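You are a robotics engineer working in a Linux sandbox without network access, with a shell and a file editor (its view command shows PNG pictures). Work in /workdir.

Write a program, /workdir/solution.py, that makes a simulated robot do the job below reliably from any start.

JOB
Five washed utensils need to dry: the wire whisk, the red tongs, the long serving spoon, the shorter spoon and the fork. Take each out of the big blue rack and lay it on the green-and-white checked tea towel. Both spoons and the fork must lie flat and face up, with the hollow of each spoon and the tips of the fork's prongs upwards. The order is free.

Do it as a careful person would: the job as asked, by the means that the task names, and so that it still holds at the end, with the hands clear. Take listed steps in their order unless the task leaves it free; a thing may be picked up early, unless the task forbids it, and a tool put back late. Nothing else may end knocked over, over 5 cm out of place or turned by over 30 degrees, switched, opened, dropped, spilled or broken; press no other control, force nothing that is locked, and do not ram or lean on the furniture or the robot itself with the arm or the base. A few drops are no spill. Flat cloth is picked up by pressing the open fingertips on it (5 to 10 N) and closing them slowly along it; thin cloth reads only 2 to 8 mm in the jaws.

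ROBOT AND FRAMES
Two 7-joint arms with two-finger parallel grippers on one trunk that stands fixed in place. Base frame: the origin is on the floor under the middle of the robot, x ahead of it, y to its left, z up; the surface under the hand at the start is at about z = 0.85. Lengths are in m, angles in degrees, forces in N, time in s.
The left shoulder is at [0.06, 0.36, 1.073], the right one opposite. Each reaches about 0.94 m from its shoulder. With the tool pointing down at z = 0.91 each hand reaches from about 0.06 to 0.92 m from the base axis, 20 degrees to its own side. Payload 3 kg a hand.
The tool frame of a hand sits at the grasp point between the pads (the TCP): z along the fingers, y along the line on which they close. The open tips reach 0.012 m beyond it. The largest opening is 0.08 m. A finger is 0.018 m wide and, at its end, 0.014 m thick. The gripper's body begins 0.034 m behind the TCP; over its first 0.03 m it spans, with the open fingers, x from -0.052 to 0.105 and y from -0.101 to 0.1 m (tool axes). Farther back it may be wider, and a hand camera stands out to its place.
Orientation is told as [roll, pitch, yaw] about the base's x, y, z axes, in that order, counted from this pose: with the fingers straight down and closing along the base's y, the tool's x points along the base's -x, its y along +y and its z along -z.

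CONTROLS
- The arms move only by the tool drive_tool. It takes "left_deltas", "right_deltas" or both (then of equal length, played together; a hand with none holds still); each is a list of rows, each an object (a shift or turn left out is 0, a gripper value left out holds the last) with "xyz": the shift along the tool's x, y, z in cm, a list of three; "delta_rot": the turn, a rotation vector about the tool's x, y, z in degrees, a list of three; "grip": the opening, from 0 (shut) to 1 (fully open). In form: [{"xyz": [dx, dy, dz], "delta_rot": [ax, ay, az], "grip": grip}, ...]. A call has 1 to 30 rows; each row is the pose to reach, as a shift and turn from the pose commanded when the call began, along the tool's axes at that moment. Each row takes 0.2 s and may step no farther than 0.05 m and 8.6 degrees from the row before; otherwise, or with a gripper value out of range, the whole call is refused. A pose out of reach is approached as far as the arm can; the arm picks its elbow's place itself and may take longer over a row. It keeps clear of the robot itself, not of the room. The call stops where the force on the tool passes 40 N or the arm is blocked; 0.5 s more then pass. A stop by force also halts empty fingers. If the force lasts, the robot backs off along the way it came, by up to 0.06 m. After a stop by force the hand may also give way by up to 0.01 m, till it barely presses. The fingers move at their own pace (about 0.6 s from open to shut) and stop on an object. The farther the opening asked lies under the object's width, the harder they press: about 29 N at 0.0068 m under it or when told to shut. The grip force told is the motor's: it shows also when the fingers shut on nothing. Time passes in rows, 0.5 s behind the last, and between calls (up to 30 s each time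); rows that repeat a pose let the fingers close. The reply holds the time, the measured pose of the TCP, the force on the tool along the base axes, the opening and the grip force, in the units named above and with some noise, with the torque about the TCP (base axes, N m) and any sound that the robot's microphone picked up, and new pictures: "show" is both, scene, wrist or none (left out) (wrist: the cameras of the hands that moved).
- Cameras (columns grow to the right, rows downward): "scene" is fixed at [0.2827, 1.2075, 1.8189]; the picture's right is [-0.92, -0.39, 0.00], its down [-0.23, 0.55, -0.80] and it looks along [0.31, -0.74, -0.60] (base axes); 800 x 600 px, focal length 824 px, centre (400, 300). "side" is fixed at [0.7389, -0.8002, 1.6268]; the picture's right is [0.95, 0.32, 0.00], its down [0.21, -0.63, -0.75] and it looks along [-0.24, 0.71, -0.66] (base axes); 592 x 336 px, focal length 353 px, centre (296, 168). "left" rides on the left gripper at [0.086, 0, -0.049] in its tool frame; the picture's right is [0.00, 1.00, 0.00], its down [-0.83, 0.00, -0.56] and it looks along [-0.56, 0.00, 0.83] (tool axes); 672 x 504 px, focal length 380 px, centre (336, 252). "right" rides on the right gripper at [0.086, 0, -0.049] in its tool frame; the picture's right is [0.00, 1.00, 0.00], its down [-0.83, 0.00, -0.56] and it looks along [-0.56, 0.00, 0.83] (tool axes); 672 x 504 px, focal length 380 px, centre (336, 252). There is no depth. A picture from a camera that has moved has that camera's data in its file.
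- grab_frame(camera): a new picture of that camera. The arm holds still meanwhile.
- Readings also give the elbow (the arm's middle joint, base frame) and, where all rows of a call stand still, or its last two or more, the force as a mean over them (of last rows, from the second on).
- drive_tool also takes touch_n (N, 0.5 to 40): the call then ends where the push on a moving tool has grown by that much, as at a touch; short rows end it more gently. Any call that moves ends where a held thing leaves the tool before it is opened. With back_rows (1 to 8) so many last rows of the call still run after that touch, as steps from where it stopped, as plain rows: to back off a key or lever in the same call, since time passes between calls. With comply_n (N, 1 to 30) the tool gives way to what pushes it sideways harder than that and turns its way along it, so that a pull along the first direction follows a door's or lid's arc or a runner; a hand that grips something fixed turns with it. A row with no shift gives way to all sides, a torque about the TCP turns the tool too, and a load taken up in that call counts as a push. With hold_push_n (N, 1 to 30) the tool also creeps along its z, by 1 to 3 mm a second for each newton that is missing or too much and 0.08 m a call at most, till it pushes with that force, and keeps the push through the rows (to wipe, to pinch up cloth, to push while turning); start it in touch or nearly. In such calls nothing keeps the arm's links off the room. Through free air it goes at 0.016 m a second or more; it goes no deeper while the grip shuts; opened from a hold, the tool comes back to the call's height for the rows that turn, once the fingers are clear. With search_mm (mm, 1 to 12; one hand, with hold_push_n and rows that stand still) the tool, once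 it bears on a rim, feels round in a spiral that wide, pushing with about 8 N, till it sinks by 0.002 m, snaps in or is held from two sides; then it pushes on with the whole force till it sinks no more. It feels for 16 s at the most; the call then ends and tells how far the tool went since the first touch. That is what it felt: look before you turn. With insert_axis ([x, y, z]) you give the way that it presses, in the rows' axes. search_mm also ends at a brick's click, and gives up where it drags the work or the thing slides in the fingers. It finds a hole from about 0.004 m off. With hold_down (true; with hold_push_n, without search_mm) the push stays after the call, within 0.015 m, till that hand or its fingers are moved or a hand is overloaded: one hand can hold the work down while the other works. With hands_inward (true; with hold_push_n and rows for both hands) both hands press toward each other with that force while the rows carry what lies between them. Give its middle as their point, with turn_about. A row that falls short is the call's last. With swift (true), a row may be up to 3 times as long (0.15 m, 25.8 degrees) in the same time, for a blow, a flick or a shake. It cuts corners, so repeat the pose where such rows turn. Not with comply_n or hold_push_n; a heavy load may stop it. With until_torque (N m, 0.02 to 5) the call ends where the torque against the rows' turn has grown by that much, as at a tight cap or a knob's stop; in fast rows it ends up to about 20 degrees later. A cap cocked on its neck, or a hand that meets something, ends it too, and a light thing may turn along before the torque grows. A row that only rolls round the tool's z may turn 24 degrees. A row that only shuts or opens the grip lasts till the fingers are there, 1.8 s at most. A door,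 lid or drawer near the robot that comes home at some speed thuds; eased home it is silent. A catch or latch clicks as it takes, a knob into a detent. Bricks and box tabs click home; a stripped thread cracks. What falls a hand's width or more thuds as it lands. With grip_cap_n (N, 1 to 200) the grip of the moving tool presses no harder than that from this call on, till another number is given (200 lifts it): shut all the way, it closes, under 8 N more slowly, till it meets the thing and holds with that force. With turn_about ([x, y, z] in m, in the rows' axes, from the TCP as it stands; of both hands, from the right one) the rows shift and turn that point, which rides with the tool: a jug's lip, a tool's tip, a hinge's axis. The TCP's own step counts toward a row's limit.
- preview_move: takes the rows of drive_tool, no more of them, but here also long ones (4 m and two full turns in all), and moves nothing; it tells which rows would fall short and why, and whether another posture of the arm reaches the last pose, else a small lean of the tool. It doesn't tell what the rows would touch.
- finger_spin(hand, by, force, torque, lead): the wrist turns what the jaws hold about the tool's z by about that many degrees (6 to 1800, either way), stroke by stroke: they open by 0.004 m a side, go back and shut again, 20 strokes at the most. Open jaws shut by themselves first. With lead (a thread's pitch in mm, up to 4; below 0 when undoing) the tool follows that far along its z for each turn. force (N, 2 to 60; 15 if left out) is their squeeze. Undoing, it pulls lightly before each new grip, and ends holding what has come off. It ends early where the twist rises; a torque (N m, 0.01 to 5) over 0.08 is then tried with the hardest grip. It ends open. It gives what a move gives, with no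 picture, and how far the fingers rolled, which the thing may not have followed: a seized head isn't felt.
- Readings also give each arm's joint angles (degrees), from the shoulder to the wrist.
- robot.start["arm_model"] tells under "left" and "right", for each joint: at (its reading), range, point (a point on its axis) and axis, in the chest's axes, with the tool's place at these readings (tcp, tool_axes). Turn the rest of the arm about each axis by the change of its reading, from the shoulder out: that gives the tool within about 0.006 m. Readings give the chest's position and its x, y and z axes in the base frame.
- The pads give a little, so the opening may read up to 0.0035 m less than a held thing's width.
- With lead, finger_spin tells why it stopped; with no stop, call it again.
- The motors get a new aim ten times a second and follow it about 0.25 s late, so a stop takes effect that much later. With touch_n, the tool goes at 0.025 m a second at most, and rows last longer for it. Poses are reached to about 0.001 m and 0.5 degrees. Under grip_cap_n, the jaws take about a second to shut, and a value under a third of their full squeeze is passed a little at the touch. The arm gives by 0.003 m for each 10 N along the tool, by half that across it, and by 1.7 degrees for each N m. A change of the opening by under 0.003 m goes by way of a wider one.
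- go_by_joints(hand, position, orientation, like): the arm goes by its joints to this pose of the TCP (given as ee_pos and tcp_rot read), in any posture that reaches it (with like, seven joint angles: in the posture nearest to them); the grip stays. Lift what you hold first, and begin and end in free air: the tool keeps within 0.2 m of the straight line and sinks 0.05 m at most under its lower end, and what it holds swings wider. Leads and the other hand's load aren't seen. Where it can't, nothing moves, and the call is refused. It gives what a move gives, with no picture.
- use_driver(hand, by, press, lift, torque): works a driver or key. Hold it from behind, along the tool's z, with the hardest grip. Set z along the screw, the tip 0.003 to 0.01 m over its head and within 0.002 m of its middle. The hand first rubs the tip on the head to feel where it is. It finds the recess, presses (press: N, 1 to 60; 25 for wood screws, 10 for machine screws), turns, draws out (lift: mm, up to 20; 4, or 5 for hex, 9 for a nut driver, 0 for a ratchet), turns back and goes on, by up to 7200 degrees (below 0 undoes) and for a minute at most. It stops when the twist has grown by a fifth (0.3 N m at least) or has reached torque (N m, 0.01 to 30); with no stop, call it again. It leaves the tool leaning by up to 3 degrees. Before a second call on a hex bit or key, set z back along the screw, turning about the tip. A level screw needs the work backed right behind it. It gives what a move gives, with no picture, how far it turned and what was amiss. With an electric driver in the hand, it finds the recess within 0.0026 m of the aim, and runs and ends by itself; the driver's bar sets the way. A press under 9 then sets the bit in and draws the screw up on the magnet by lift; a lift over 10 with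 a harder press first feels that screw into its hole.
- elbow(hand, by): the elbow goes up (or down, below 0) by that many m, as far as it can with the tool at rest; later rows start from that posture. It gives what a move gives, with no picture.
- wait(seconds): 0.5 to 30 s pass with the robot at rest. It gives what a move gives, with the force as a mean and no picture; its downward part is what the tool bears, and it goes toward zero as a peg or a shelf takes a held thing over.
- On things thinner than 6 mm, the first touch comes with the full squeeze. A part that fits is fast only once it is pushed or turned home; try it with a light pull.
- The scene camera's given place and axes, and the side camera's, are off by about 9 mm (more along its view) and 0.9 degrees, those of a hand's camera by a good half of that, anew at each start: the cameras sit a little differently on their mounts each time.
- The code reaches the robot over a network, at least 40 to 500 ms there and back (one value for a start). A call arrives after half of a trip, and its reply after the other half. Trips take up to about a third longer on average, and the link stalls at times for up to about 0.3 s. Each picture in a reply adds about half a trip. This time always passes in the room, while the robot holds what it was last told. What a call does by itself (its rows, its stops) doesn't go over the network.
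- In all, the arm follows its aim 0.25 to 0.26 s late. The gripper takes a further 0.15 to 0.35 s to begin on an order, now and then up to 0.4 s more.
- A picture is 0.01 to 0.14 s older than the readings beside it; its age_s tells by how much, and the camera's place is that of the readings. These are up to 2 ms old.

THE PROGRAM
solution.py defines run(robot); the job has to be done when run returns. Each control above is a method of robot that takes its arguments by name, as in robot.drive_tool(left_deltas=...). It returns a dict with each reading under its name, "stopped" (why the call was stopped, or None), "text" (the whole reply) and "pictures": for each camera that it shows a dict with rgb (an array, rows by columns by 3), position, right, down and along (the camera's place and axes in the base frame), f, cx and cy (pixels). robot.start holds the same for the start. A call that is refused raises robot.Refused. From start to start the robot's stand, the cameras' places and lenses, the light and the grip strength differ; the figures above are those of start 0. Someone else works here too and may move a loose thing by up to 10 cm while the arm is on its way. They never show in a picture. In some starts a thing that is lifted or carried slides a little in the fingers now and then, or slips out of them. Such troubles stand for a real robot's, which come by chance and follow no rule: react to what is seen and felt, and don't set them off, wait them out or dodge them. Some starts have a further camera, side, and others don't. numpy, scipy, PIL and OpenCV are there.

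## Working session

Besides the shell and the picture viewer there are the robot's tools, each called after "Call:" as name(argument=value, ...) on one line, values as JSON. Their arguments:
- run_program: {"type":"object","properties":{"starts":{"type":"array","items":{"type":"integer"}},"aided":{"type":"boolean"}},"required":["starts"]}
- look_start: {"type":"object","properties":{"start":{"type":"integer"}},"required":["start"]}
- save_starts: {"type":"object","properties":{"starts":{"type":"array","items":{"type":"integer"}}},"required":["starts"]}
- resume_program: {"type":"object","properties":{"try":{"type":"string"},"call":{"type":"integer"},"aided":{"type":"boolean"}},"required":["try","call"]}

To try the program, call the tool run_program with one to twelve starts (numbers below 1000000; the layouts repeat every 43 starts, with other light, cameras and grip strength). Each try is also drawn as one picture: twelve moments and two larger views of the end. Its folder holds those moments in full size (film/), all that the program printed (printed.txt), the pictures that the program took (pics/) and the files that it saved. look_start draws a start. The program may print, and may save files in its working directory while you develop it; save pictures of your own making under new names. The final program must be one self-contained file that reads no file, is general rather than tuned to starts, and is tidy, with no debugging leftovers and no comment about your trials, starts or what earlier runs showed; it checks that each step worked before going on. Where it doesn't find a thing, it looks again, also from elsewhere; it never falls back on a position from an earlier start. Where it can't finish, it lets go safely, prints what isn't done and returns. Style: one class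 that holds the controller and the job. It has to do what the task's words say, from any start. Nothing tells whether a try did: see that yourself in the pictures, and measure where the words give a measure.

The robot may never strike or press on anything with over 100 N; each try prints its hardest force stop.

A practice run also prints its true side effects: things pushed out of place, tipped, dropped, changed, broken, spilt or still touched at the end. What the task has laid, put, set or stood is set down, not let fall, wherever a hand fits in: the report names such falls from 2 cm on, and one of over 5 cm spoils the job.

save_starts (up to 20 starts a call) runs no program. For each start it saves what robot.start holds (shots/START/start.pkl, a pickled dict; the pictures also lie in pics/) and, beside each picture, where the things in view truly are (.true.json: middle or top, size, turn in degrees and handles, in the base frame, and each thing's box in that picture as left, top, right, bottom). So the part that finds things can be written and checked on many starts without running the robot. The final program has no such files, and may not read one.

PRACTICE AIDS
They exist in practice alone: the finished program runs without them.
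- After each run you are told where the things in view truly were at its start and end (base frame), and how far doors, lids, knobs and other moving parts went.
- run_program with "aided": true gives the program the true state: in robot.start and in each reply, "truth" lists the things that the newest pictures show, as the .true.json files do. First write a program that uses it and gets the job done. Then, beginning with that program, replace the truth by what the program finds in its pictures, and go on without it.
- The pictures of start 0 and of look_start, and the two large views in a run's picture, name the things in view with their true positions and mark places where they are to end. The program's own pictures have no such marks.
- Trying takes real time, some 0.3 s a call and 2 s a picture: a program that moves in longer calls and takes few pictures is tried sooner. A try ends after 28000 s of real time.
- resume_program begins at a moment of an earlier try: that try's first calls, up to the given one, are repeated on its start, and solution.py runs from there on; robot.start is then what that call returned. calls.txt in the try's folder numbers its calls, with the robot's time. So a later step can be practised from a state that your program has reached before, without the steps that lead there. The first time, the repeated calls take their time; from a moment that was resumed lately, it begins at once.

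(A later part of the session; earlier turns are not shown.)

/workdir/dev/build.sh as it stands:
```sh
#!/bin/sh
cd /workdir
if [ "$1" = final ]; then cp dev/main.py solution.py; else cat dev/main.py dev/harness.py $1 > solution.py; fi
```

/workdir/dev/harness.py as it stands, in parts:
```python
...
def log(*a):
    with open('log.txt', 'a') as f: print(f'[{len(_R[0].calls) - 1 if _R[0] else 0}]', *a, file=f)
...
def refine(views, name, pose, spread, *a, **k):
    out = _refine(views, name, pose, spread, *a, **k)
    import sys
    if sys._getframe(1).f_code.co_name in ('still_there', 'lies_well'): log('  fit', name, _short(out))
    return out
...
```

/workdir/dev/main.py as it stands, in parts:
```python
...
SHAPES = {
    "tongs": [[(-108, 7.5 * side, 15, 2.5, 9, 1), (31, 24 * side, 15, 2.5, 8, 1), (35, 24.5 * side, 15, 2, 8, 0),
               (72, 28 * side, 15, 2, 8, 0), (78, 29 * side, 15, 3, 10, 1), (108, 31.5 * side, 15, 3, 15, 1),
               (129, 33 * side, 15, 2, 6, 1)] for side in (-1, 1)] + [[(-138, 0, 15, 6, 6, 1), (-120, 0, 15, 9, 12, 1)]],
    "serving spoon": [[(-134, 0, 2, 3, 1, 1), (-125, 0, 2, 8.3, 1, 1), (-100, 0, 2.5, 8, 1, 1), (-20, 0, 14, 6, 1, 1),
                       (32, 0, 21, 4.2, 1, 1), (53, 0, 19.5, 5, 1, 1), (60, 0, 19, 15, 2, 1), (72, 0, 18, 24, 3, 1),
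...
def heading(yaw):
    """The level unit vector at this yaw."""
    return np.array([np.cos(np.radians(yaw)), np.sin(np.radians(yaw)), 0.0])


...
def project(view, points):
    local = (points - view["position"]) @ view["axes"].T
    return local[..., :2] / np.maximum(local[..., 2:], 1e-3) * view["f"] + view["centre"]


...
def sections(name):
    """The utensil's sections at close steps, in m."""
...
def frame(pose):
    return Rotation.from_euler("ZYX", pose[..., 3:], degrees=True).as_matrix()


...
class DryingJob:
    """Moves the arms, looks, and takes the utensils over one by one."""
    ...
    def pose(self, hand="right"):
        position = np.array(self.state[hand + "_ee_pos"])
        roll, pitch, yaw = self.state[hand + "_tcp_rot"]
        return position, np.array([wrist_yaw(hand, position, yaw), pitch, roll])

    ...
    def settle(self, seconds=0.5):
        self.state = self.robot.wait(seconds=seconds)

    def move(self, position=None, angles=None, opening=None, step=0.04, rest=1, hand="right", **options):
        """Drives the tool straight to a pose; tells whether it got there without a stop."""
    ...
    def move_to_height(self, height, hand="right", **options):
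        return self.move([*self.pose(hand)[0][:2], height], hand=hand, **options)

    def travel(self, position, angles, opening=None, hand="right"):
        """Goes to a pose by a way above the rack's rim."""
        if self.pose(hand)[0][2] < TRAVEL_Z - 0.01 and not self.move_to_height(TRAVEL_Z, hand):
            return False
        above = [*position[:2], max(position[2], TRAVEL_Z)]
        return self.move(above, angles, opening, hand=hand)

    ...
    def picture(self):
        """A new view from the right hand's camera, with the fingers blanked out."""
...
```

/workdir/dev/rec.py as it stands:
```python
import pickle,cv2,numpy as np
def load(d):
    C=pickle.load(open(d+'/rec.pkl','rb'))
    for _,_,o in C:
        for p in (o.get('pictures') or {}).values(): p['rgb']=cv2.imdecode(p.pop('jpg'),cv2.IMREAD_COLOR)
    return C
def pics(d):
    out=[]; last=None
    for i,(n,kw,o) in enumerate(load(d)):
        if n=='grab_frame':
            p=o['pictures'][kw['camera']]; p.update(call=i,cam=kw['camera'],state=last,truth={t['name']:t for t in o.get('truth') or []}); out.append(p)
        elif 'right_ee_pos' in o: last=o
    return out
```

```bash
cd /workdir; for s in 3 4; do grep -v -e '^\[[0-9]*\] search' -e survey -e choose_spot -e let_go runs/010_start$s/log.txt | cut -c1-150 | head -75; echo; done
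```

```text
[19] map_towel () -> None ([0.519,0.203,0.854] 6.323 [0.136,0.192])[-2.3385,-1.7863,4.7342,-2.8,-2.2,-5.] 2.6s
[35]   fit tongs ([0.6105,-0.2635,0.8627,270.2,0.2,0.] 0.669)
[35] still_there (tongs) -> False z=0.9338 w=0.0621 0.2s
[35] pick (tongs 1) -> None z=0.9338 w=0.0621 0.3s
[46]   fit serving spoon ([0.5412,-0.276,0.8623,269.9,-0.5,0.] 0.7242)
[46] still_there (serving spoon) -> True z=0.9323 w=0.0360 0.1s
[50]   fit serving spoon ([0.541,-0.2749,0.8623,270.9,-0.5,0.] 0.6431)
[50] still_there (serving spoon) -> True z=0.8833 w=0.0360 0.1s
[51]   STOP stopped in row 9 (right hand): the force on the to [0.5418, -0.2666, 0.877] [-0.6, -1.0, 1.1] 0.036
[52] feel_down (0.873 3) -> True z=0.8770 w=0.0361 0.0s
[55]   TRUTH serving spoon [0.541, -0.28, 0.874] -91.0 -> [0.542, -0.28, 0.892] -90.0 tilt 3
[55] pick (serving spoon -1) -> (-0.01 -1) z=0.8977 w=0.0110 0.6s
[56]   TRUTH serving spoon [0.542, -0.28, 0.892] -90.0 -> [0.541, -0.28, 1.014] -90.0 tilt 3
[57]   TRUTH serving spoon [0.541, -0.28, 1.014] -90.0 -> [0.548, -0.273, 1.014] 52.0 tilt 3
[58]   TRUTH serving spoon [0.548, -0.273, 1.014] 52.0 -> [0.525, -0.301, 1.015] -174.0 tilt 4
[59]   TRUTH serving spoon [0.525, -0.301, 1.015] -174.0 -> [0.502, 0.302, 1.017] -173.0 tilt 4
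[60]   TRUTH serving spoon [0.502, 0.302, 1.017] -173.0 -> [0.505, 0.302, 0.91] -173.0 tilt 4
[61]   TRUTH serving spoon [0.505, 0.302, 0.91] -173.0 -> [0.504, 0.301, 0.871] -173.0 tilt 4
[62]   TRUTH serving spoon [0.504, 0.301, 0.871] -173.0 -> [0.504, 0.302, 0.863] -173.0 tilt 1
[62]   STOP stopped in row 14 (right hand): the force on the t [0.5172, 0.3034, 0.8674] [0.5, 0.0, 1.7] 0.011
[63] feel_down (0.861 2.5) -> True z=0.8674 w=0.0110 0.0s
[67] place (serving spoon -0.01 -1) -> True z=0.8983 w=0.0229 1.0s
[77]   fit serving spoon ([0.504,0.3021,0.851,187.2,-0.7,-4.7] 0.6611)
[77] lies_well (serving spoon) -> True z=1.0621 w=0.0801 0.3s
[87]   fit spoon ([0.4703,-0.2767,0.8614,270.4,0.3,0.] 0.8215)
[87] still_there (spoon) -> True z=0.9337 w=0.0312 0.1s
[91]   fit spoon ([0.471,-0.2789,0.8614,270.1,0.3,0.] 0.6457)
[91] still_there (spoon) -> True z=0.8844 w=0.0312 0.1s
[92]   STOP stopped in row 10 (right hand): the force on the t [0.4702, -0.2714, 0.8773] [-0.8, -0.7, 0.3] 0.0312
[93] feel_down (0.873 3) -> True z=0.8773 w=0.0312 0.0s
[96]   TRUTH spoon [0.47, -0.28, 0.872] -90.0 -> [0.47, -0.28, 0.891] -90.0 tilt 1
[96] pick (spoon 1) -> (-0.005 1) z=0.8971 w=0.0070 0.6s
[97]   TRUTH spoon [0.47, -0.28, 0.891] -90.0 -> [0.471, -0.279, 1.015] -90.0 tilt 1
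[98]   TRUTH spoon [0.471, -0.279, 1.015] -90.0 -> [0.545, -0.299, 1.013] 6.0 tilt 1
[99]   TRUTH spoon [0.545, -0.299, 1.013] 6.0 -> [0.476, 0.342, 1.017] 6.0 tilt 2
[100]   TRUTH spoon [0.476, 0.342, 1.017] 6.0 -> [0.477, 0.342, 0.911] 6.0 tilt 1
[101]   TRUTH spoon [0.477, 0.342, 0.911] 6.0 -> [0.477, 0.345, 0.87] 6.0 tilt 1
[102]   TRUTH spoon [0.477, 0.345, 0.87] 6.0 -> [0.477, 0.345, 0.861] 6.0 tilt 2
[102]   STOP stopped in row 12 (right hand): the force on the t [0.4688, 0.3444, 0.8679] [-1.1, -0.3, 1.9] 0.007
[103] feel_down (0.861 2.5) -> True z=0.8680 w=0.0070 0.0s
[107] place (spoon -0.005 1) -> True z=0.8985 w=0.0191 0.8s
[117]   fit spoon ([0.4762,0.3479,0.8506,5.9,-2.6,6.2] 0.6904)
[117] lies_well (spoon) -> True z=1.0656 w=0.0798 0.2s
[127]   fit fork ([0.4015,-0.2797,0.8648,269.8,0.2,0.] 0.755)
[127] still_there (fork) -> True z=0.9330 w=0.0470 0.1s
[131]   fit fork ([0.4007,-0.3015,0.8648,269.7,0.2,0.] 0.7006)
[131] still_there (fork) -> False z=0.8824 w=0.0470 0.1s
[131] pick (fork -1) -> None z=0.8824 w=0.0470 0.5s
[142]   fit whisk ([0.6799,-0.2786,0.8626,270.9,-0.3,0.] 0.7098)
[142] still_there (whisk) -> True z=0.9348 w=0.0769 0.1s
[146]   fit whisk ([0.6813,-0.2813,0.8626,271.,-0.3,0.] 0.6448)
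[146] still_there (whisk) -> True z=0.8840 w=0.0769 0.1s
[147]   STOP stopped in row 10 (right hand): the force on the t [0.6586, -0.2279, 0.8772] [-1.3, -0.2, 0.1] 0.0768
[148] feel_down (0.873 3) -> True z=0.8772 w=0.0768 0.0s
[150]   TRUTH whisk [0.68, -0.28, 0.89] -90.0 -> [0.669, -0.28, 0.89] -86.0 tilt 0
[150]   TRUTH tongs [0.625, -0.275, 0.878] -90.0 -> [0.64, -0.275, 0.878] -96.0 tilt 0
[150] pick (whisk 1) -> None z=0.8785 w=0.0303 0.5s
[151]   STOP stopped in row 2 (right hand): the force on the to [0.6587, -0.2278, 0.8785] [0.0, -1.0, -0.2] 0.0303
[153]   TRUTH tongs [0.64, -0.275, 0.878] -96.0 -> [0.636, -0.274, 0.878] -95.0 tilt 0
[166]   fit tongs ([0.6188,-0.2639,0.8633,266.,0.4,0.] 0.9083)
[166] still_there (tongs) -> False z=0.9334 w=0.0772 0.2s
[166] pick (tongs 1) -> None z=0.9334 w=0.0772 0.3s
[177]   fit fork ([0.4015,-0.2808,0.8646,269.7,0.4,0.] 0.7521)
[177] still_there (fork) -> True z=0.9325 w=0.0468 0.1s
[181]   fit fork ([0.3998,-0.3163,0.8646,269.2,0.4,0.] 0.6891)
[181] still_there (fork) -> False z=0.8845 w=0.0468 0.1s
[181] pick (fork -1) -> None z=0.8845 w=0.0468 0.5s
[192]   fit whisk ([0.6665,-0.2696,0.8641,273.9,-1.1,0.] 0.5648)
[192] still_there (whisk) -> True z=0.9334 w=0.0531 0.1s
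[196]   fit whisk ([0.6666,-0.2686,0.8641,273.2,-1.1,0.] 0.5525)
[196] still_there (whisk) -> True z=0.8833 w=0.0531 0.1s
[197]   STOP stopped in row 10 (right hand): the force on the t [0.6592, -0.2178, 0.8772] [-0.1, 0.8, 0.2] 0.0529
[198] feel_down (0.873 3) -> True z=0.8773 w=0.0529 0.0s
[200]   TRUTH tongs [0.633, -0.274, 0.878] -94.0 -> [0.641, -0.273, 0.878] -96.0 tilt 0
[200] pick (whisk 1) -> None z=0.8781 w=0.0293 0.5s

[19] map_towel () -> None ([0.468,0.007,0.854] 6.608 [0.136,0.187])[-8.4907,-5.3654,2.8727,14.6,-3.7,-7.7] 2.4s
[33]   TRUTH whisk [0.63, -0.48, 0.89] -90.0 -> [0.663, -0.521, 0.89] -88.0 tilt 0
[35]   fit tongs ([0.5603,-0.471,0.8636,270.1,0.3,0.] 1.075)
[35] still_there (tongs) -> True z=0.9330 w=0.0599 0.2s
[39]   fit tongs ([0.5601,-0.4709,0.8636,269.8,0.3,0.] 0.9088)
[39] still_there (tongs) -> True z=0.8826 w=0.0621 0.2s
[40]   STOP stopped in row 9 (right hand): the force on the to [0.5613, -0.4413, 0.8772] [-0.5, -0.3, 0.3] 0.0621
[41] feel_down (0.873 3) -> True z=0.8773 w=0.0621 0.0s
[43]   TRUTH tongs [0.575, -0.475, 0.878] -90.0 -> [0.559, -0.474, 0.878] -97.0 tilt 0
[44]   TRUTH tongs [0.559, -0.474, 0.878] -97.0 -> [0.559, -0.475, 0.898] -97.0 tilt 0
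[44] pick (tongs -1) -> (-0.03 -1) z=0.8982 w=0.0128 0.5s
[45]   TRUTH tongs [0.559, -0.475, 0.898] -97.0 -> [0.56, -0.475, 1.02] -97.0 tilt 0
[46]   TRUTH tongs [0.56, -0.475, 1.02] -97.0 -> [0.546, -0.446, 1.02] 45.0 tilt 0
[47]   TRUTH tongs [0.546, -0.446, 1.02] 45.0 -> [0.456, -0.499, 1.019] 179.0 tilt 0
[48]   TRUTH tongs [0.456, -0.499, 1.019] 179.0 -> [0.462, 0.018, 1.02] 179.0 tilt 0
[49]   TRUTH tongs [0.462, 0.018, 1.02] 179.0 -> [0.461, 0.022, 0.918] 179.0 tilt 0
[50]   TRUTH tongs [0.461, 0.022, 0.918] 179.0 -> [0.466, 0.023, 0.878] 179.0 tilt 0
[51]   TRUTH tongs [0.466, 0.023, 0.878] 179.0 -> [0.466, 0.024, 0.867] 179.0 tilt 0
[51]   STOP stopped in row 14 (right hand): the force on the t [0.4985, 0.0254, 0.8674] [-0.3, 0.2, -0.4] 0.0128
[52] feel_down (0.861 2.5) -> True z=0.8674 w=0.0128 0.0s
[54]   TRUTH tongs [0.466, 0.023, 0.867] 179.0 -> [0.466, 0.018, 0.867] -178.0 tilt 0
[55]   TRUTH tongs [0.466, 0.018, 0.867] -178.0 -> [0.466, 0.011, 0.867] -175.0 tilt 0
[56]   TRUTH tongs [0.466, 0.011, 0.867] -175.0 -> [0.467, 0.006, 0.867] -173.0 tilt 0
[58] place (tongs -0.03 -1) -> True z=0.8986 w=0.0504 1.1s
[68]   fit tongs ([0.4644,0.0215,0.8527,187.7,-0.1,0.3] 0.9575)
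[68] lies_well (tongs) -> True z=1.0165 w=0.0802 0.4s
[78]   fit serving spoon ([0.4904,-0.4752,0.8631,270.8,-0.5,0.] 0.836)
[78] still_there (serving spoon) -> True z=0.9329 w=0.0353 0.1s
[82]   fit serving spoon ([0.4895,-0.487,0.8631,269.7,-0.5,0.] 0.767)
[82] still_there (serving spoon) -> False z=0.8834 w=0.0353 0.1s
[82] pick (serving spoon -1) -> None z=0.8834 w=0.0353 0.6s
[93]   fit spoon ([0.4203,-0.4773,0.8626,270.3,-0.1,0.] 0.8983)
[93] still_there (spoon) -> True z=0.9346 w=0.0307 0.1s
[97]   fit spoon ([0.4204,-0.4853,0.8626,270.4,-0.1,0.] 0.9758)
[97] still_there (spoon) -> True z=0.8819 w=0.0307 0.1s
[98]   STOP stopped in row 7 (right hand): the force on the to [0.4194, -0.4722, 0.8772] [-0.4, -0.4, 0.1] 0.0307
[99] feel_down (0.873 3) -> True z=0.8772 w=0.0307 0.0s
[102]   TRUTH spoon [0.42, -0.48, 0.872] -90.0 -> [0.42, -0.481, 0.89] -90.0 tilt 0
[102] pick (spoon -1) -> (-0.005 -1) z=0.8970 w=0.0073 0.5s
[103]   TRUTH spoon [0.42, -0.481, 0.89] -90.0 -> [0.421, -0.481, 1.014] -90.0 tilt 0
[104]   TRUTH spoon [0.421, -0.481, 1.014] -90.0 -> [0.46, -0.478, 1.013] 52.0 tilt 0
[105]   TRUTH spoon [0.46, -0.478, 1.013] 52.0 -> [0.48, -0.498, 1.013] -174.0 tilt 0
[106]   TRUTH spoon [0.48, -0.498, 1.013] -174.0 -> [0.443, -0.084, 1.012] -173.0 tilt 0
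[107]   TRUTH spoon [0.443, -0.084, 1.012] -173.0 -> [0.445, -0.082, 0.911] -173.0 tilt 0
[108]   TRUTH spoon [0.445, -0.082, 0.911] -173.0 -> [0.444, -0.086, 0.872] -174.0 tilt 0
[109]   TRUTH spoon [0.444, -0.086, 0.872] -174.0 -> [0.445, -0.084, 0.86] -174.0 tilt 0
[109]   STOP stopped in row 14 (right hand): the force on the t [0.453, -0.0833, 0.8673] [-0.5, -0.6, 0.2] 0.0073
[110] feel_down (0.861 2.5) -> True z=0.8676 w=0.0073 0.0s
[114] place (spoon -0.005 -1) -> True z=0.8997 w=0.0192 1.0s
[124]   fit spoon ([0.4468,-0.0843,0.8507,187.1,1.3,-1.6] 0.7758)
[124] lies_well (spoon) -> True z=1.0219 w=0.0802 0.2s
[134]   fit fork ([0.3507,-0.48,0.8636,270.2,0.2,0.] 0.8752)
[134] still_there (fork) -> True z=0.9333 w=0.0470 0.1s
[138]   fit fork ([0.3513,-0.4792,0.8636,269.8,0.2,0.] 0.7006)
[138] still_there (fork) -> True z=0.8836 w=0.0470 0.1s
[139]   STOP stopped in row 10 (right hand): the force on the t [0.3596, -0.4663, 0.8772] [0.2, 0.2, -0.5] 0.047
[140] feel_down (0.873 3) -> True z=0.8772 w=0.0470 0.0s
[142]   TRUTH fork [0.35, -0.48, 0.874] -90.0 -> [0.359, -0.48, 0.874] -89.0 tilt 0
[143]   TRUTH fork [0.359, -0.48, 0.874] -89.0 -> [0.359, -0.479, 0.893] -89.0 tilt 0
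[143] pick (fork 1) -> (-0.012 1) z=0.8971 w=0.0071 0.5s
[144]   TRUTH fork [0.359, -0.479, 0.893] -89.0 -> [0.359, -0.481, 1.015] -89.0 tilt 0
[145]   TRUTH fork [0.359, -0.481, 1.015] -89.0 -> [0.502, -0.498, 1.016] 6.0 tilt 0
[146]   TRUTH fork [0.502, -0.498, 1.016] 6.0 -> [0.424, 0.103, 1.019] 7.0 tilt 0
[147]   TRUTH fork [0.424, 0.103, 1.019] 7.0 -> [0.428, 0.105, 0.911] 7.0 tilt 0
[148]   TRUTH fork [0.428, 0.105, 0.911] 7.0 -> [0.43, 0.104, 0.874] 6.0 tilt 0
[149]   TRUTH fork [0.43, 0.104, 0.874] 6.0 -> [0.43, 0.104, 0.863] 6.0 tilt 0
[149]   STOP stopped in row 14 (right hand): the force on the t [0.4166, 0.1026, 0.867] [-0.6, 0.1, 0.0] 0.0071
[150] feel_down (0.861 2.5) -> True z=0.8670 w=0.0071 0.0s
[154] place (fork -0.012 1) -> True z=0.8991 w=0.0187 0.5s
[164]   fit fork ([0.4296,0.1044,0.8517,6.7,-0.7,2.4] 0.7238)
[164] lies_well (fork) -> True z=1.0236 w=0.0801 0.2s
[170] pick (whisk 1) -> None z=1.1640 w=0.0801 0.1s
[181]   fit serving spoon ([0.4901,-0.4735,0.8627,270.5,-0.4,0.] 0.8607)
[181] still_there (serving spoon) -> True z=0.9313 w=0.0346 0.1s
[185]   fit serving spoon ([0.4901,-0.4952,0.8627,269.8,-0.4,0.] 0.7964)
```

```bash
cd /workdir; cat > dev/exp2.py <<'EOF'

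def _run(robot):
    j=DryingJob(robot); cx,cy=0.49,-0.5
    def probe(tag,z,ang,x0=0.15):
        j.travel(np.array([cx-0.25+x0,cy,z]),ang,0.0); j.move([cx-0.25+x0,cy,z+0.05],ang,step=0.02)
        ok=j.move([cx-0.25+x0,cy,z],ang,step=0.002,touch_n=2.5); j.settle()
        if not ok:
            log(tag,'floor touch at TCP height',round((j.pose()[0][2]-0.863)*1000,1), j.state['right_wrist_torque']); z=j.pose()[0][2]+0.002; j.move_to_height(z)
        j.move([cx-0.25,cy,z],ang,step=0.002,touch_n=2.0); j.settle()
        log(tag,ang,'z',round((z-0.863)*1000),'TCP to outer face',round((j.pose()[0][0]-cx+0.25)*1000,1),j.state['right_ft_force'],j.state['right_wrist_torque'])
        j.move(j.pose()[0]+[0.02,0,0])
    probe('finger',0.945,[180,0,0],0.05)
    probe('thin',0.877,[180,0,0],0.08)
    probe('thin',0.879,[180,-15,0],0.07)
    probe('thin',0.879,[180,-25,0],0.07)
    probe('thin',0.879,[180,-35,0],0.07)
    probe('wide',0.879,[90,15,0],0.125)
    probe('wide',0.879,[-90,15,0],0.125)
    probe('cam',0.879,[0,35,0],0.13)
    j.move_to_height(1.05)
EOF
dev/build.sh dev/exp2.py; tail -3 runs/010_start4/calls.txt | cut -c1-150
```

```text
243 539.0 s grab_frame
244 545.4 s drive_tool
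245 547.6 s drive_tool
```

Call:
resume_program(try="010_start4", call=170)

```text
start 4: the program ran to its end; ended at 517 s after 65 calls; force stops 0; side effects: none; picture: runs/011_start4/film.png
truly, at the start (base frame, m): whisk middle [0.63, -0.48, 0.89], turned -90.0 degrees; checked tea towel middle [0.474, 0.0, 0.858]; tongs middle [0.575, -0.475, 0.878], turned -90.0 degrees; serving spoon middle [0.49, -0.48, 0.874], turned -90.0 degrees; spoon middle [0.42, -0.48, 0.872], turned -90.0 degrees; fork middle [0.35, -0.48, 0.874], turned -90.0 degrees; tumbler middle [0.79, 0.05, 0.896], turned -90.0 degrees; blue cup rack middle [0.49, -0.5, 0.901], turned -90.0 degrees; mug middle [0.83, 0.202, 0.897], turned -90.0 degrees; espresso cup middle [0.78, -0.1, 0.878], turned -110.0 degrees; milk pan middle [0.63, 0.44, 0.899], turned 90.0 degrees; wine glass middle [0.84, -0.21, 0.952], turned -90.0 degrees; red sink plug middle [0.96, 0.07, 0.866], turned -90.0 degrees
truly, at the end (base frame, m): whisk middle [0.67, -0.52, 0.89], turned -88.0 degrees; checked tea towel middle [0.472, 0.004, 0.856]; tongs middle [0.467, 0.005, 0.867], turned -172.0 degrees; serving spoon middle [0.499, -0.48, 0.874], turned -90.0 degrees; spoon middle [0.446, -0.086, 0.86], turned -173.0 degrees; fork middle [0.43, 0.102, 0.863], turned 6.0 degrees; blue cup rack middle [0.497, -0.5, 0.901], turned -90.0 degrees; right bench drawer middle [0.418, -0.483, 0.713], slid to 0.0 (shut 0.0, open 0.4); tea-stained mug middle [0.562, 0.56, 0.897], turned 85.0 degrees
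truly, parts that move: middle bench drawer slides from 0 (shut) to 400 (open) mm: 0 at the start, 0 to 0 on the way, 0 at the end; spray bottle trigger turns from 0 (shut) to 20 (open) degrees: -0 at the start, -0 to -0 on the way, -0 at the end; right bench drawer slides from 0 (shut) to 400 (open) mm: 0 at the start, 0 to 0 on the way, 0 at the end
```

```bash
cd /workdir; grep -v STOP $(ls -d runs/* | tail -1)/log.txt | cut -c1-170; grep -e '^\[[0-9]*\] survey' runs/010_start*/log.txt | cut -c1-120 | sed -n '1p;$p'
```

```text
[6] finger [180, 0, 0] z 82 TCP to outer face 31.3 [0.1, -0.5, 1.1] [0.01, -0.01, -0.04]
[14] thin [180, 0, 0] z 14 TCP to outer face 63.5 [0.4, -0.6, 0.2] [0.0, 0.03, 0.0]
[22] thin [180, -15, 0] z 16 TCP to outer face 49.6 [0.2, 0.0, 0.0] [0.0, -0.01, 0.02]
[30] thin [180, -25, 0] z 16 TCP to outer face 55.9 [-0.9, 0.2, -0.2] [-0.01, -0.01, 0.01]
[39] thin [180, -35, 0] z 16 TCP to outer face 30.9 [0.9, -0.6, 0.7] [0.02, -0.03, -0.02]
[47] wide [90, 15, 0] z 16 TCP to outer face 118.8 [0.2, -0.9, -0.3] [-0.02, -0.01, 0.03]
[55] wide [-90, 15, 0] z 16 TCP to outer face 116.0 [0.7, -0.1, 0.0] [-0.01, 0.04, -0.01]
[63] cam [0, 35, 0] z 16 TCP to outer face 123.2 [0.4, -0.2, -0.4] [0.03, -0.01, 0.01]
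[65] END clock 516.8 cpu 0 {}
runs/010_start3/log.txt:[31] survey () -> None ([0.538,-0.299,0.952] 0 [0.247,0.248]) 14.3s
runs/010_start4/log.txt:[243] survey () -> None ([0.489,-0.499,0.952] 0 [0.248,0.249]) 5.4s
```

```bash
cd /workdir; grep STOP runs/011_start4/log.txt | cut -c1-150; python3 - <<'EOF'
import sys; sys.path.insert(0,'dev')
from rec import *
C=load('runs/011_start4')
for i in range(26,48):
    n,kw,o=C[i]; print(i,n,o['right_ee_pos'],o['right_tcp_rot'],o['right_ft_force'],o['right_wrist_torque'])
print(C[39-2][2]['text'][:300])
EOF
```

```text
[13]   STOP stopped in row 10 (right hand): the force on the t [0.3035, -0.5004, 0.8791] [-0.2, -0.3, 0.4] 0.0
[21]   STOP stopped in row 13 (right hand): the force on the t [0.2896, -0.4997, 0.8796] [-0.7, 0.0, -0.4] 0.0
[29]   STOP stopped in row 10 (right hand): the force on the t [0.2957, -0.5007, 0.8779] [1.0, -0.6, 0.0] 0.0
[38]   STOP stopped in row 4 (right hand): the force on the to [0.2709, -0.5003, 0.8786] [-0.8, -0.4, 0.1] 0.0
[46]   STOP stopped in row 5 (right hand): the force on the to [0.3588, -0.499, 0.8804] [-0.1, -0.1, 0.5] 0.0
[54]   STOP stopped in row 6 (right hand): the force on the to [0.3559, -0.4993, 0.8786] [1.0, 0.5, 0.4] 0.0
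[62]   STOP stopped in row 5 (right hand): the force on the to [0.3629, -0.4999, 0.8782] [0.0, -0.7, 0.5] 0.0
26 drive_tool [0.309, -0.5, 0.9272] [0.1, -25.0, 179.7] [0.0, 0.1, -1.2] [-0.02, 0.0, 0.0]
27 drive_tool [0.3111, -0.5013, 0.879] [0.1, -25.0, -179.8] [-0.2, 0.6, -0.5] [0.02, 0.02, 0.0]
28 wait [0.3111, -0.5013, 0.879] [0.1, -24.9, -179.8] [0.6, 0.4, 0.2] [0.0, -0.02, -0.01]
29 drive_tool [0.2957, -0.5007, 0.8779] [0.1, -25.0, -179.8] [1.0, -0.6, 0.0] [-0.03, 0.0, 0.02]
30 wait [0.2959, -0.5008, 0.8779] [0.1, -24.9, -179.8] [-0.9, 0.2, -0.2] [-0.01, -0.01, 0.01]
31 drive_tool [0.3166, -0.5006, 0.8779] [0.1, -24.9, -179.8] [-1.1, -1.8, 3.1] [-0.02, 0.0, -0.04]
32 drive_tool [0.3143, -0.5016, 1.0227] [-0.2, -24.8, -179.6] [-0.9, 0.4, 0.5] [0.01, 0.01, 0.04]
33 drive_tool [0.3109, -0.5006, 1.0186] [0.2, -35.1, 179.8] [0.3, 0.4, 0.2] [0.0, 0.0, -0.01]
34 drive_tool [0.3114, -0.4988, 0.9282] [0.2, -35.1, 179.8] [-1.0, 0.2, 0.3] [0.02, -0.03, -0.02]
35 drive_tool [0.3091, -0.5005, 0.8794] [-0.4, -35.1, -179.9] [0.2, -0.5, 0.8] [-0.01, 0.0, -0.02]
36 wait [0.309, -0.5005, 0.8794] [-0.4, -35.1, -179.9] [-0.7, 0.3, 0.0] [-0.02, -0.01, 0.0]
37 drive_tool [0.2748, -0.4992, 0.8785] [-0.4, -35.1, -179.9] [1.0, -0.5, 0.9] [0.02, 0.0, -0.01]
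38 drive_tool [0.2709, -0.5003, 0.8786] [-0.4, -35.2, -179.9] [-0.8, -0.4, 0.1] [-0.01, 0.0, -0.01]
39 wait [0.2709, -0.5003, 0.8786] [-0.4, -35.1, -179.9] [0.9, -0.6, 0.7] [0.02, -0.03, -0.02]
40 drive_tool [0.2902, -0.5012, 0.8783] [-0.1, -34.7, -179.7] [0.5, 0.3, 1.2] [0.02, 0.0, -0.01]
41 drive_tool [0.2899, -0.5006, 1.0218] [0.0, -34.9, -179.9] [-0.5, -0.3, 0.2] [-0.02, -0.01, 0.02]
42 drive_tool [0.3665, -0.4972, 1.0193] [0.2, 15.2, 90.1] [-0.8, -0.5, 0.4] [0.01, 0.03, 0.03]
43 drive_tool [0.3659, -0.5025, 0.9264] [-0.2, 14.5, 90.1] [-0.2, -0.5, 0.4] [-0.02, -0.02, 0.0]
44 drive_tool [0.3642, -0.4994, 0.8805] [-0.2, 15.0, 90.0] [-0.2, -0.5, 0.3] [0.04, 0.02, 0.04]
45 wait [0.3641, -0.4994, 0.8806] [-0.2, 15.0, 90.0] [0.1, 1.1, 1.1] [0.02, -0.03, 0.0]
46 drive_tool [0.3588, -0.499, 0.8804] [-0.2, 15.0, 90.0] [-0.1, -0.1, 0.5] [0.01, -0.02, -0.01]
47 wait [0.3588, -0.499, 0.8804] [-0.2, 15.0, 90.0] [0.2, -0.9, -0.3] [-0.02, -0.01, 0.03]
clock: 454.9
left_ee_pos: [0.3493, 0.5495, 1.2516]
left_tcp_rot: [0.0, 0.0, 0.0]
left_ft_force: [0.4, 0.2, 0.1]
left_wrist_torque: [-0.01, -0.02, -0.01]
left_gripper_width: 0.0799
left_grip_force: 0.1
left_joint angles: [0.8, -41.5, -22.2, 126.5, -14.5, 92.8, -17.0]
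left_elbow: [-0.0922, 0.3916, 1.3
```

View /workdir/runs/011_start4/film.png

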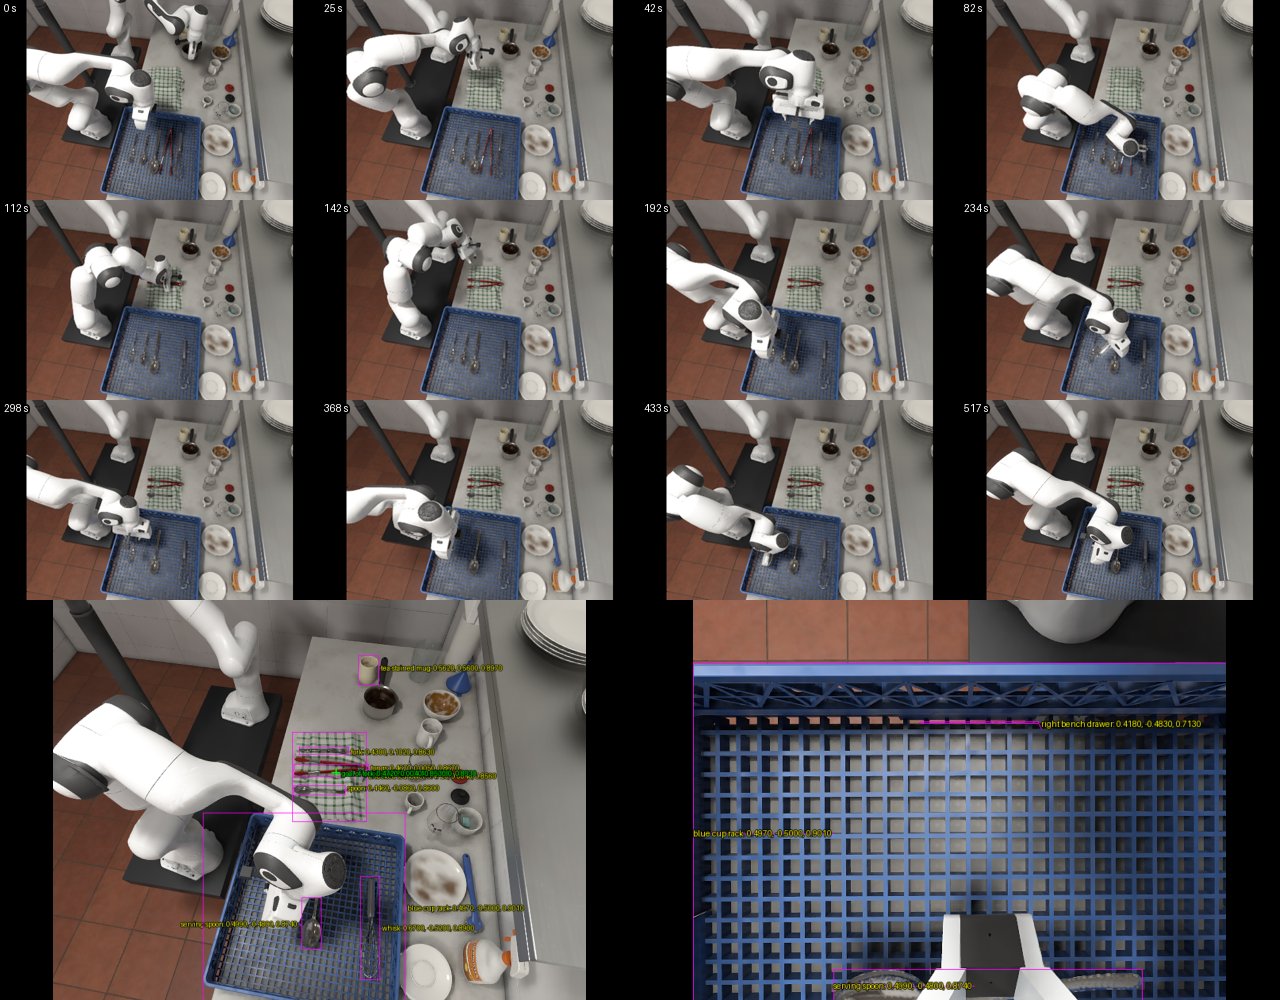

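```bash
cd /workdir
cat >> dev/rec.py <<'EOF'
def views(d):
    "list of (call, view, state, truth so far)"
    import main
    N=pickle.load(open(d+'/notes.pkl','rb')); info=[n[2] for n in N if n[2].get('rack') is not None]
    info=info[0] if info else dict(mount=np.zeros(6),rack=None,towel=None)
    out=[]; last=None; T={}
    for i,(n,kw,o) in enumerate(load(d)):
        T=dict(T,**{t['name']:t for t in o.get('truth') or []})
        if n=='grab_frame':
            class R:
                start=last
                def wait(**k): return last
                def grab_frame(**k): return o
            j=main.DryingJob(R); j.mount=info['mount']; v=j.picture(); v.update(call=i,state=last,truth=T,rgb=o['pictures']['right']['rgb']); out.append(v)
        elif 'right_ee_pos' in o: last=o
    return out,info
def tpose(T,n,z=None):
    import main
    t=T[n]; c=np.array(t['centre'][:2])
    if n=='tongs': c=c-0.014*main.heading(t['yaw']+90)[:2]
    return np.array([*c,z or (0.863 if t['centre'][2]>0.869 and n!='whisk' or t['centre'][2]>0.886 else 0.851),t['yaw'],0,0])
def draw(view, name, pose, im, col=(0,255,255)):
    from main import sections,frame,project
    shape=sections(name); A=frame(pose); mid=pose[:3]+shape[:,:3]@A.T
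    n=np.cross(A[:,0],mid-view['position']); n/=np.linalg.norm(n,axis=1,keepdims=True)
    e=np.linalg.norm(n@A[:,1:]*shape[:,3:5],axis=1,keepdims=True); k=im.shape[1]/view['colour'].shape[1]
    for sg in (-1,1):
        for p in (project(view,mid+sg*n*e)+0.5)*k:
            if abs(p).max()<5000: cv2.circle(im,(int(p[0]),int(p[1])),1,col,-1)
EOF
cat > dev/t10.py <<'EOF'
import sys; sys.path.insert(0,'dev')
from rec import *; from main import *
np.set_printoptions(precision=2,suppress=True,linewidth=200)
ims=[]
for d in sys.argv[1:]:
    V,info=views(d); seen=set()
    for v in V:
        p=np.array(v['state']['right_ee_pos'])
        if p[2]>0.95: continue
        n=min(SHAPES,key=lambda n:np.linalg.norm(tpose(v['truth'],n)[:2]-p[:2])); key=(n,p[2]>0.9)
        if key in seen: continue
        seen.add(key); t=tpose(v['truth'],n,0.863)
        sc=[refine([v],n,t+[*(a*heading(t[3])),0,0,0],(0,0.002,0,1,0,0))[1] for a in (-0.06,-0.04,-0.02,-0.01,0,0.01,0.02,0.04,0.06)]
        print(v['call'],n[:5],round(p[2],2),round(v['state']['right_tcp_rot'][2]),np.array(sc))
        im=v['rgb'][:,:,::-1].copy(); draw(v,n,t,im); ims.append(cv2.resize(im,(400,300),interpolation=cv2.INTER_AREA))
ims=ims[:12]
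cv2.imwrite('dev/v.png',np.vstack([np.hstack(ims[i:i+4]) for i in range(0,12,4)]))
EOF
python3 dev/t10.py runs/010_start4 runs/010_start3
```

```text
35 tongs 0.93 -90 [0.47 0.5  0.51 0.8  0.89 0.62 0.66 0.67 0.64]
39 tongs 0.88 -90 [0.48 0.62 0.53 0.81 0.7  0.46 0.52 0.49 0.44]
78 servi 0.93 -90 [0.59 0.68 0.78 0.77 0.74 0.77 0.76 0.72 0.7 ]
82 servi 0.88 -89 [0.62 0.69 0.73 0.76 0.74 0.73 0.72 0.73 0.71]
93 spoon 0.93 -90 [0.54 0.58 0.68 0.78 0.84 0.89 0.71 0.53 0.59]
97 spoon 0.88 -90 [0.57 0.63 0.73 0.79 0.91 0.91 0.87 0.68 0.65]
134 fork 0.93 90 [0.44 0.46 0.6  0.73 0.87 0.7  0.59 0.51 0.49]
138 fork 0.88 90 [0.38 0.4  0.5  0.55 0.61 0.47 0.48 0.54 0.5 ]
35 tongs 0.93 90 [0.39 0.4  0.5  0.65 0.59 0.45 0.38 0.45 0.46]
46 servi 0.93 -90 [0.45 0.53 0.62 0.65 0.65 0.68 0.62 0.62 0.58]
50 servi 0.88 -90 [0.42 0.51 0.64 0.59 0.57 0.59 0.6  0.54 0.59]
87 spoon 0.93 90 [0.48 0.51 0.6  0.74 0.82 0.64 0.62 0.48 0.48]
91 spoon 0.88 91 [0.38 0.47 0.43 0.58 0.63 0.46 0.5  0.47 0.42]
127 fork 0.93 -90 [0.44 0.48 0.52 0.6  0.71 0.62 0.64 0.63 0.52]
131 fork 0.88 -90 [0.5  0.41 0.49 0.55 0.58 0.61 0.62 0.68 0.53]
142 whisk 0.93 91 [0.43 0.43 0.54 0.54 0.69 0.55 0.62 0.54 0.58]
146 whisk 0.88 91 [0.26 0.3  0.41 0.46 0.59 0.52 0.6  0.53 0.47]
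220 tongs 0.88 87 [0.29 0.6  0.71 0.66 0.81 0.67 0.58 0.5  0.43]
```

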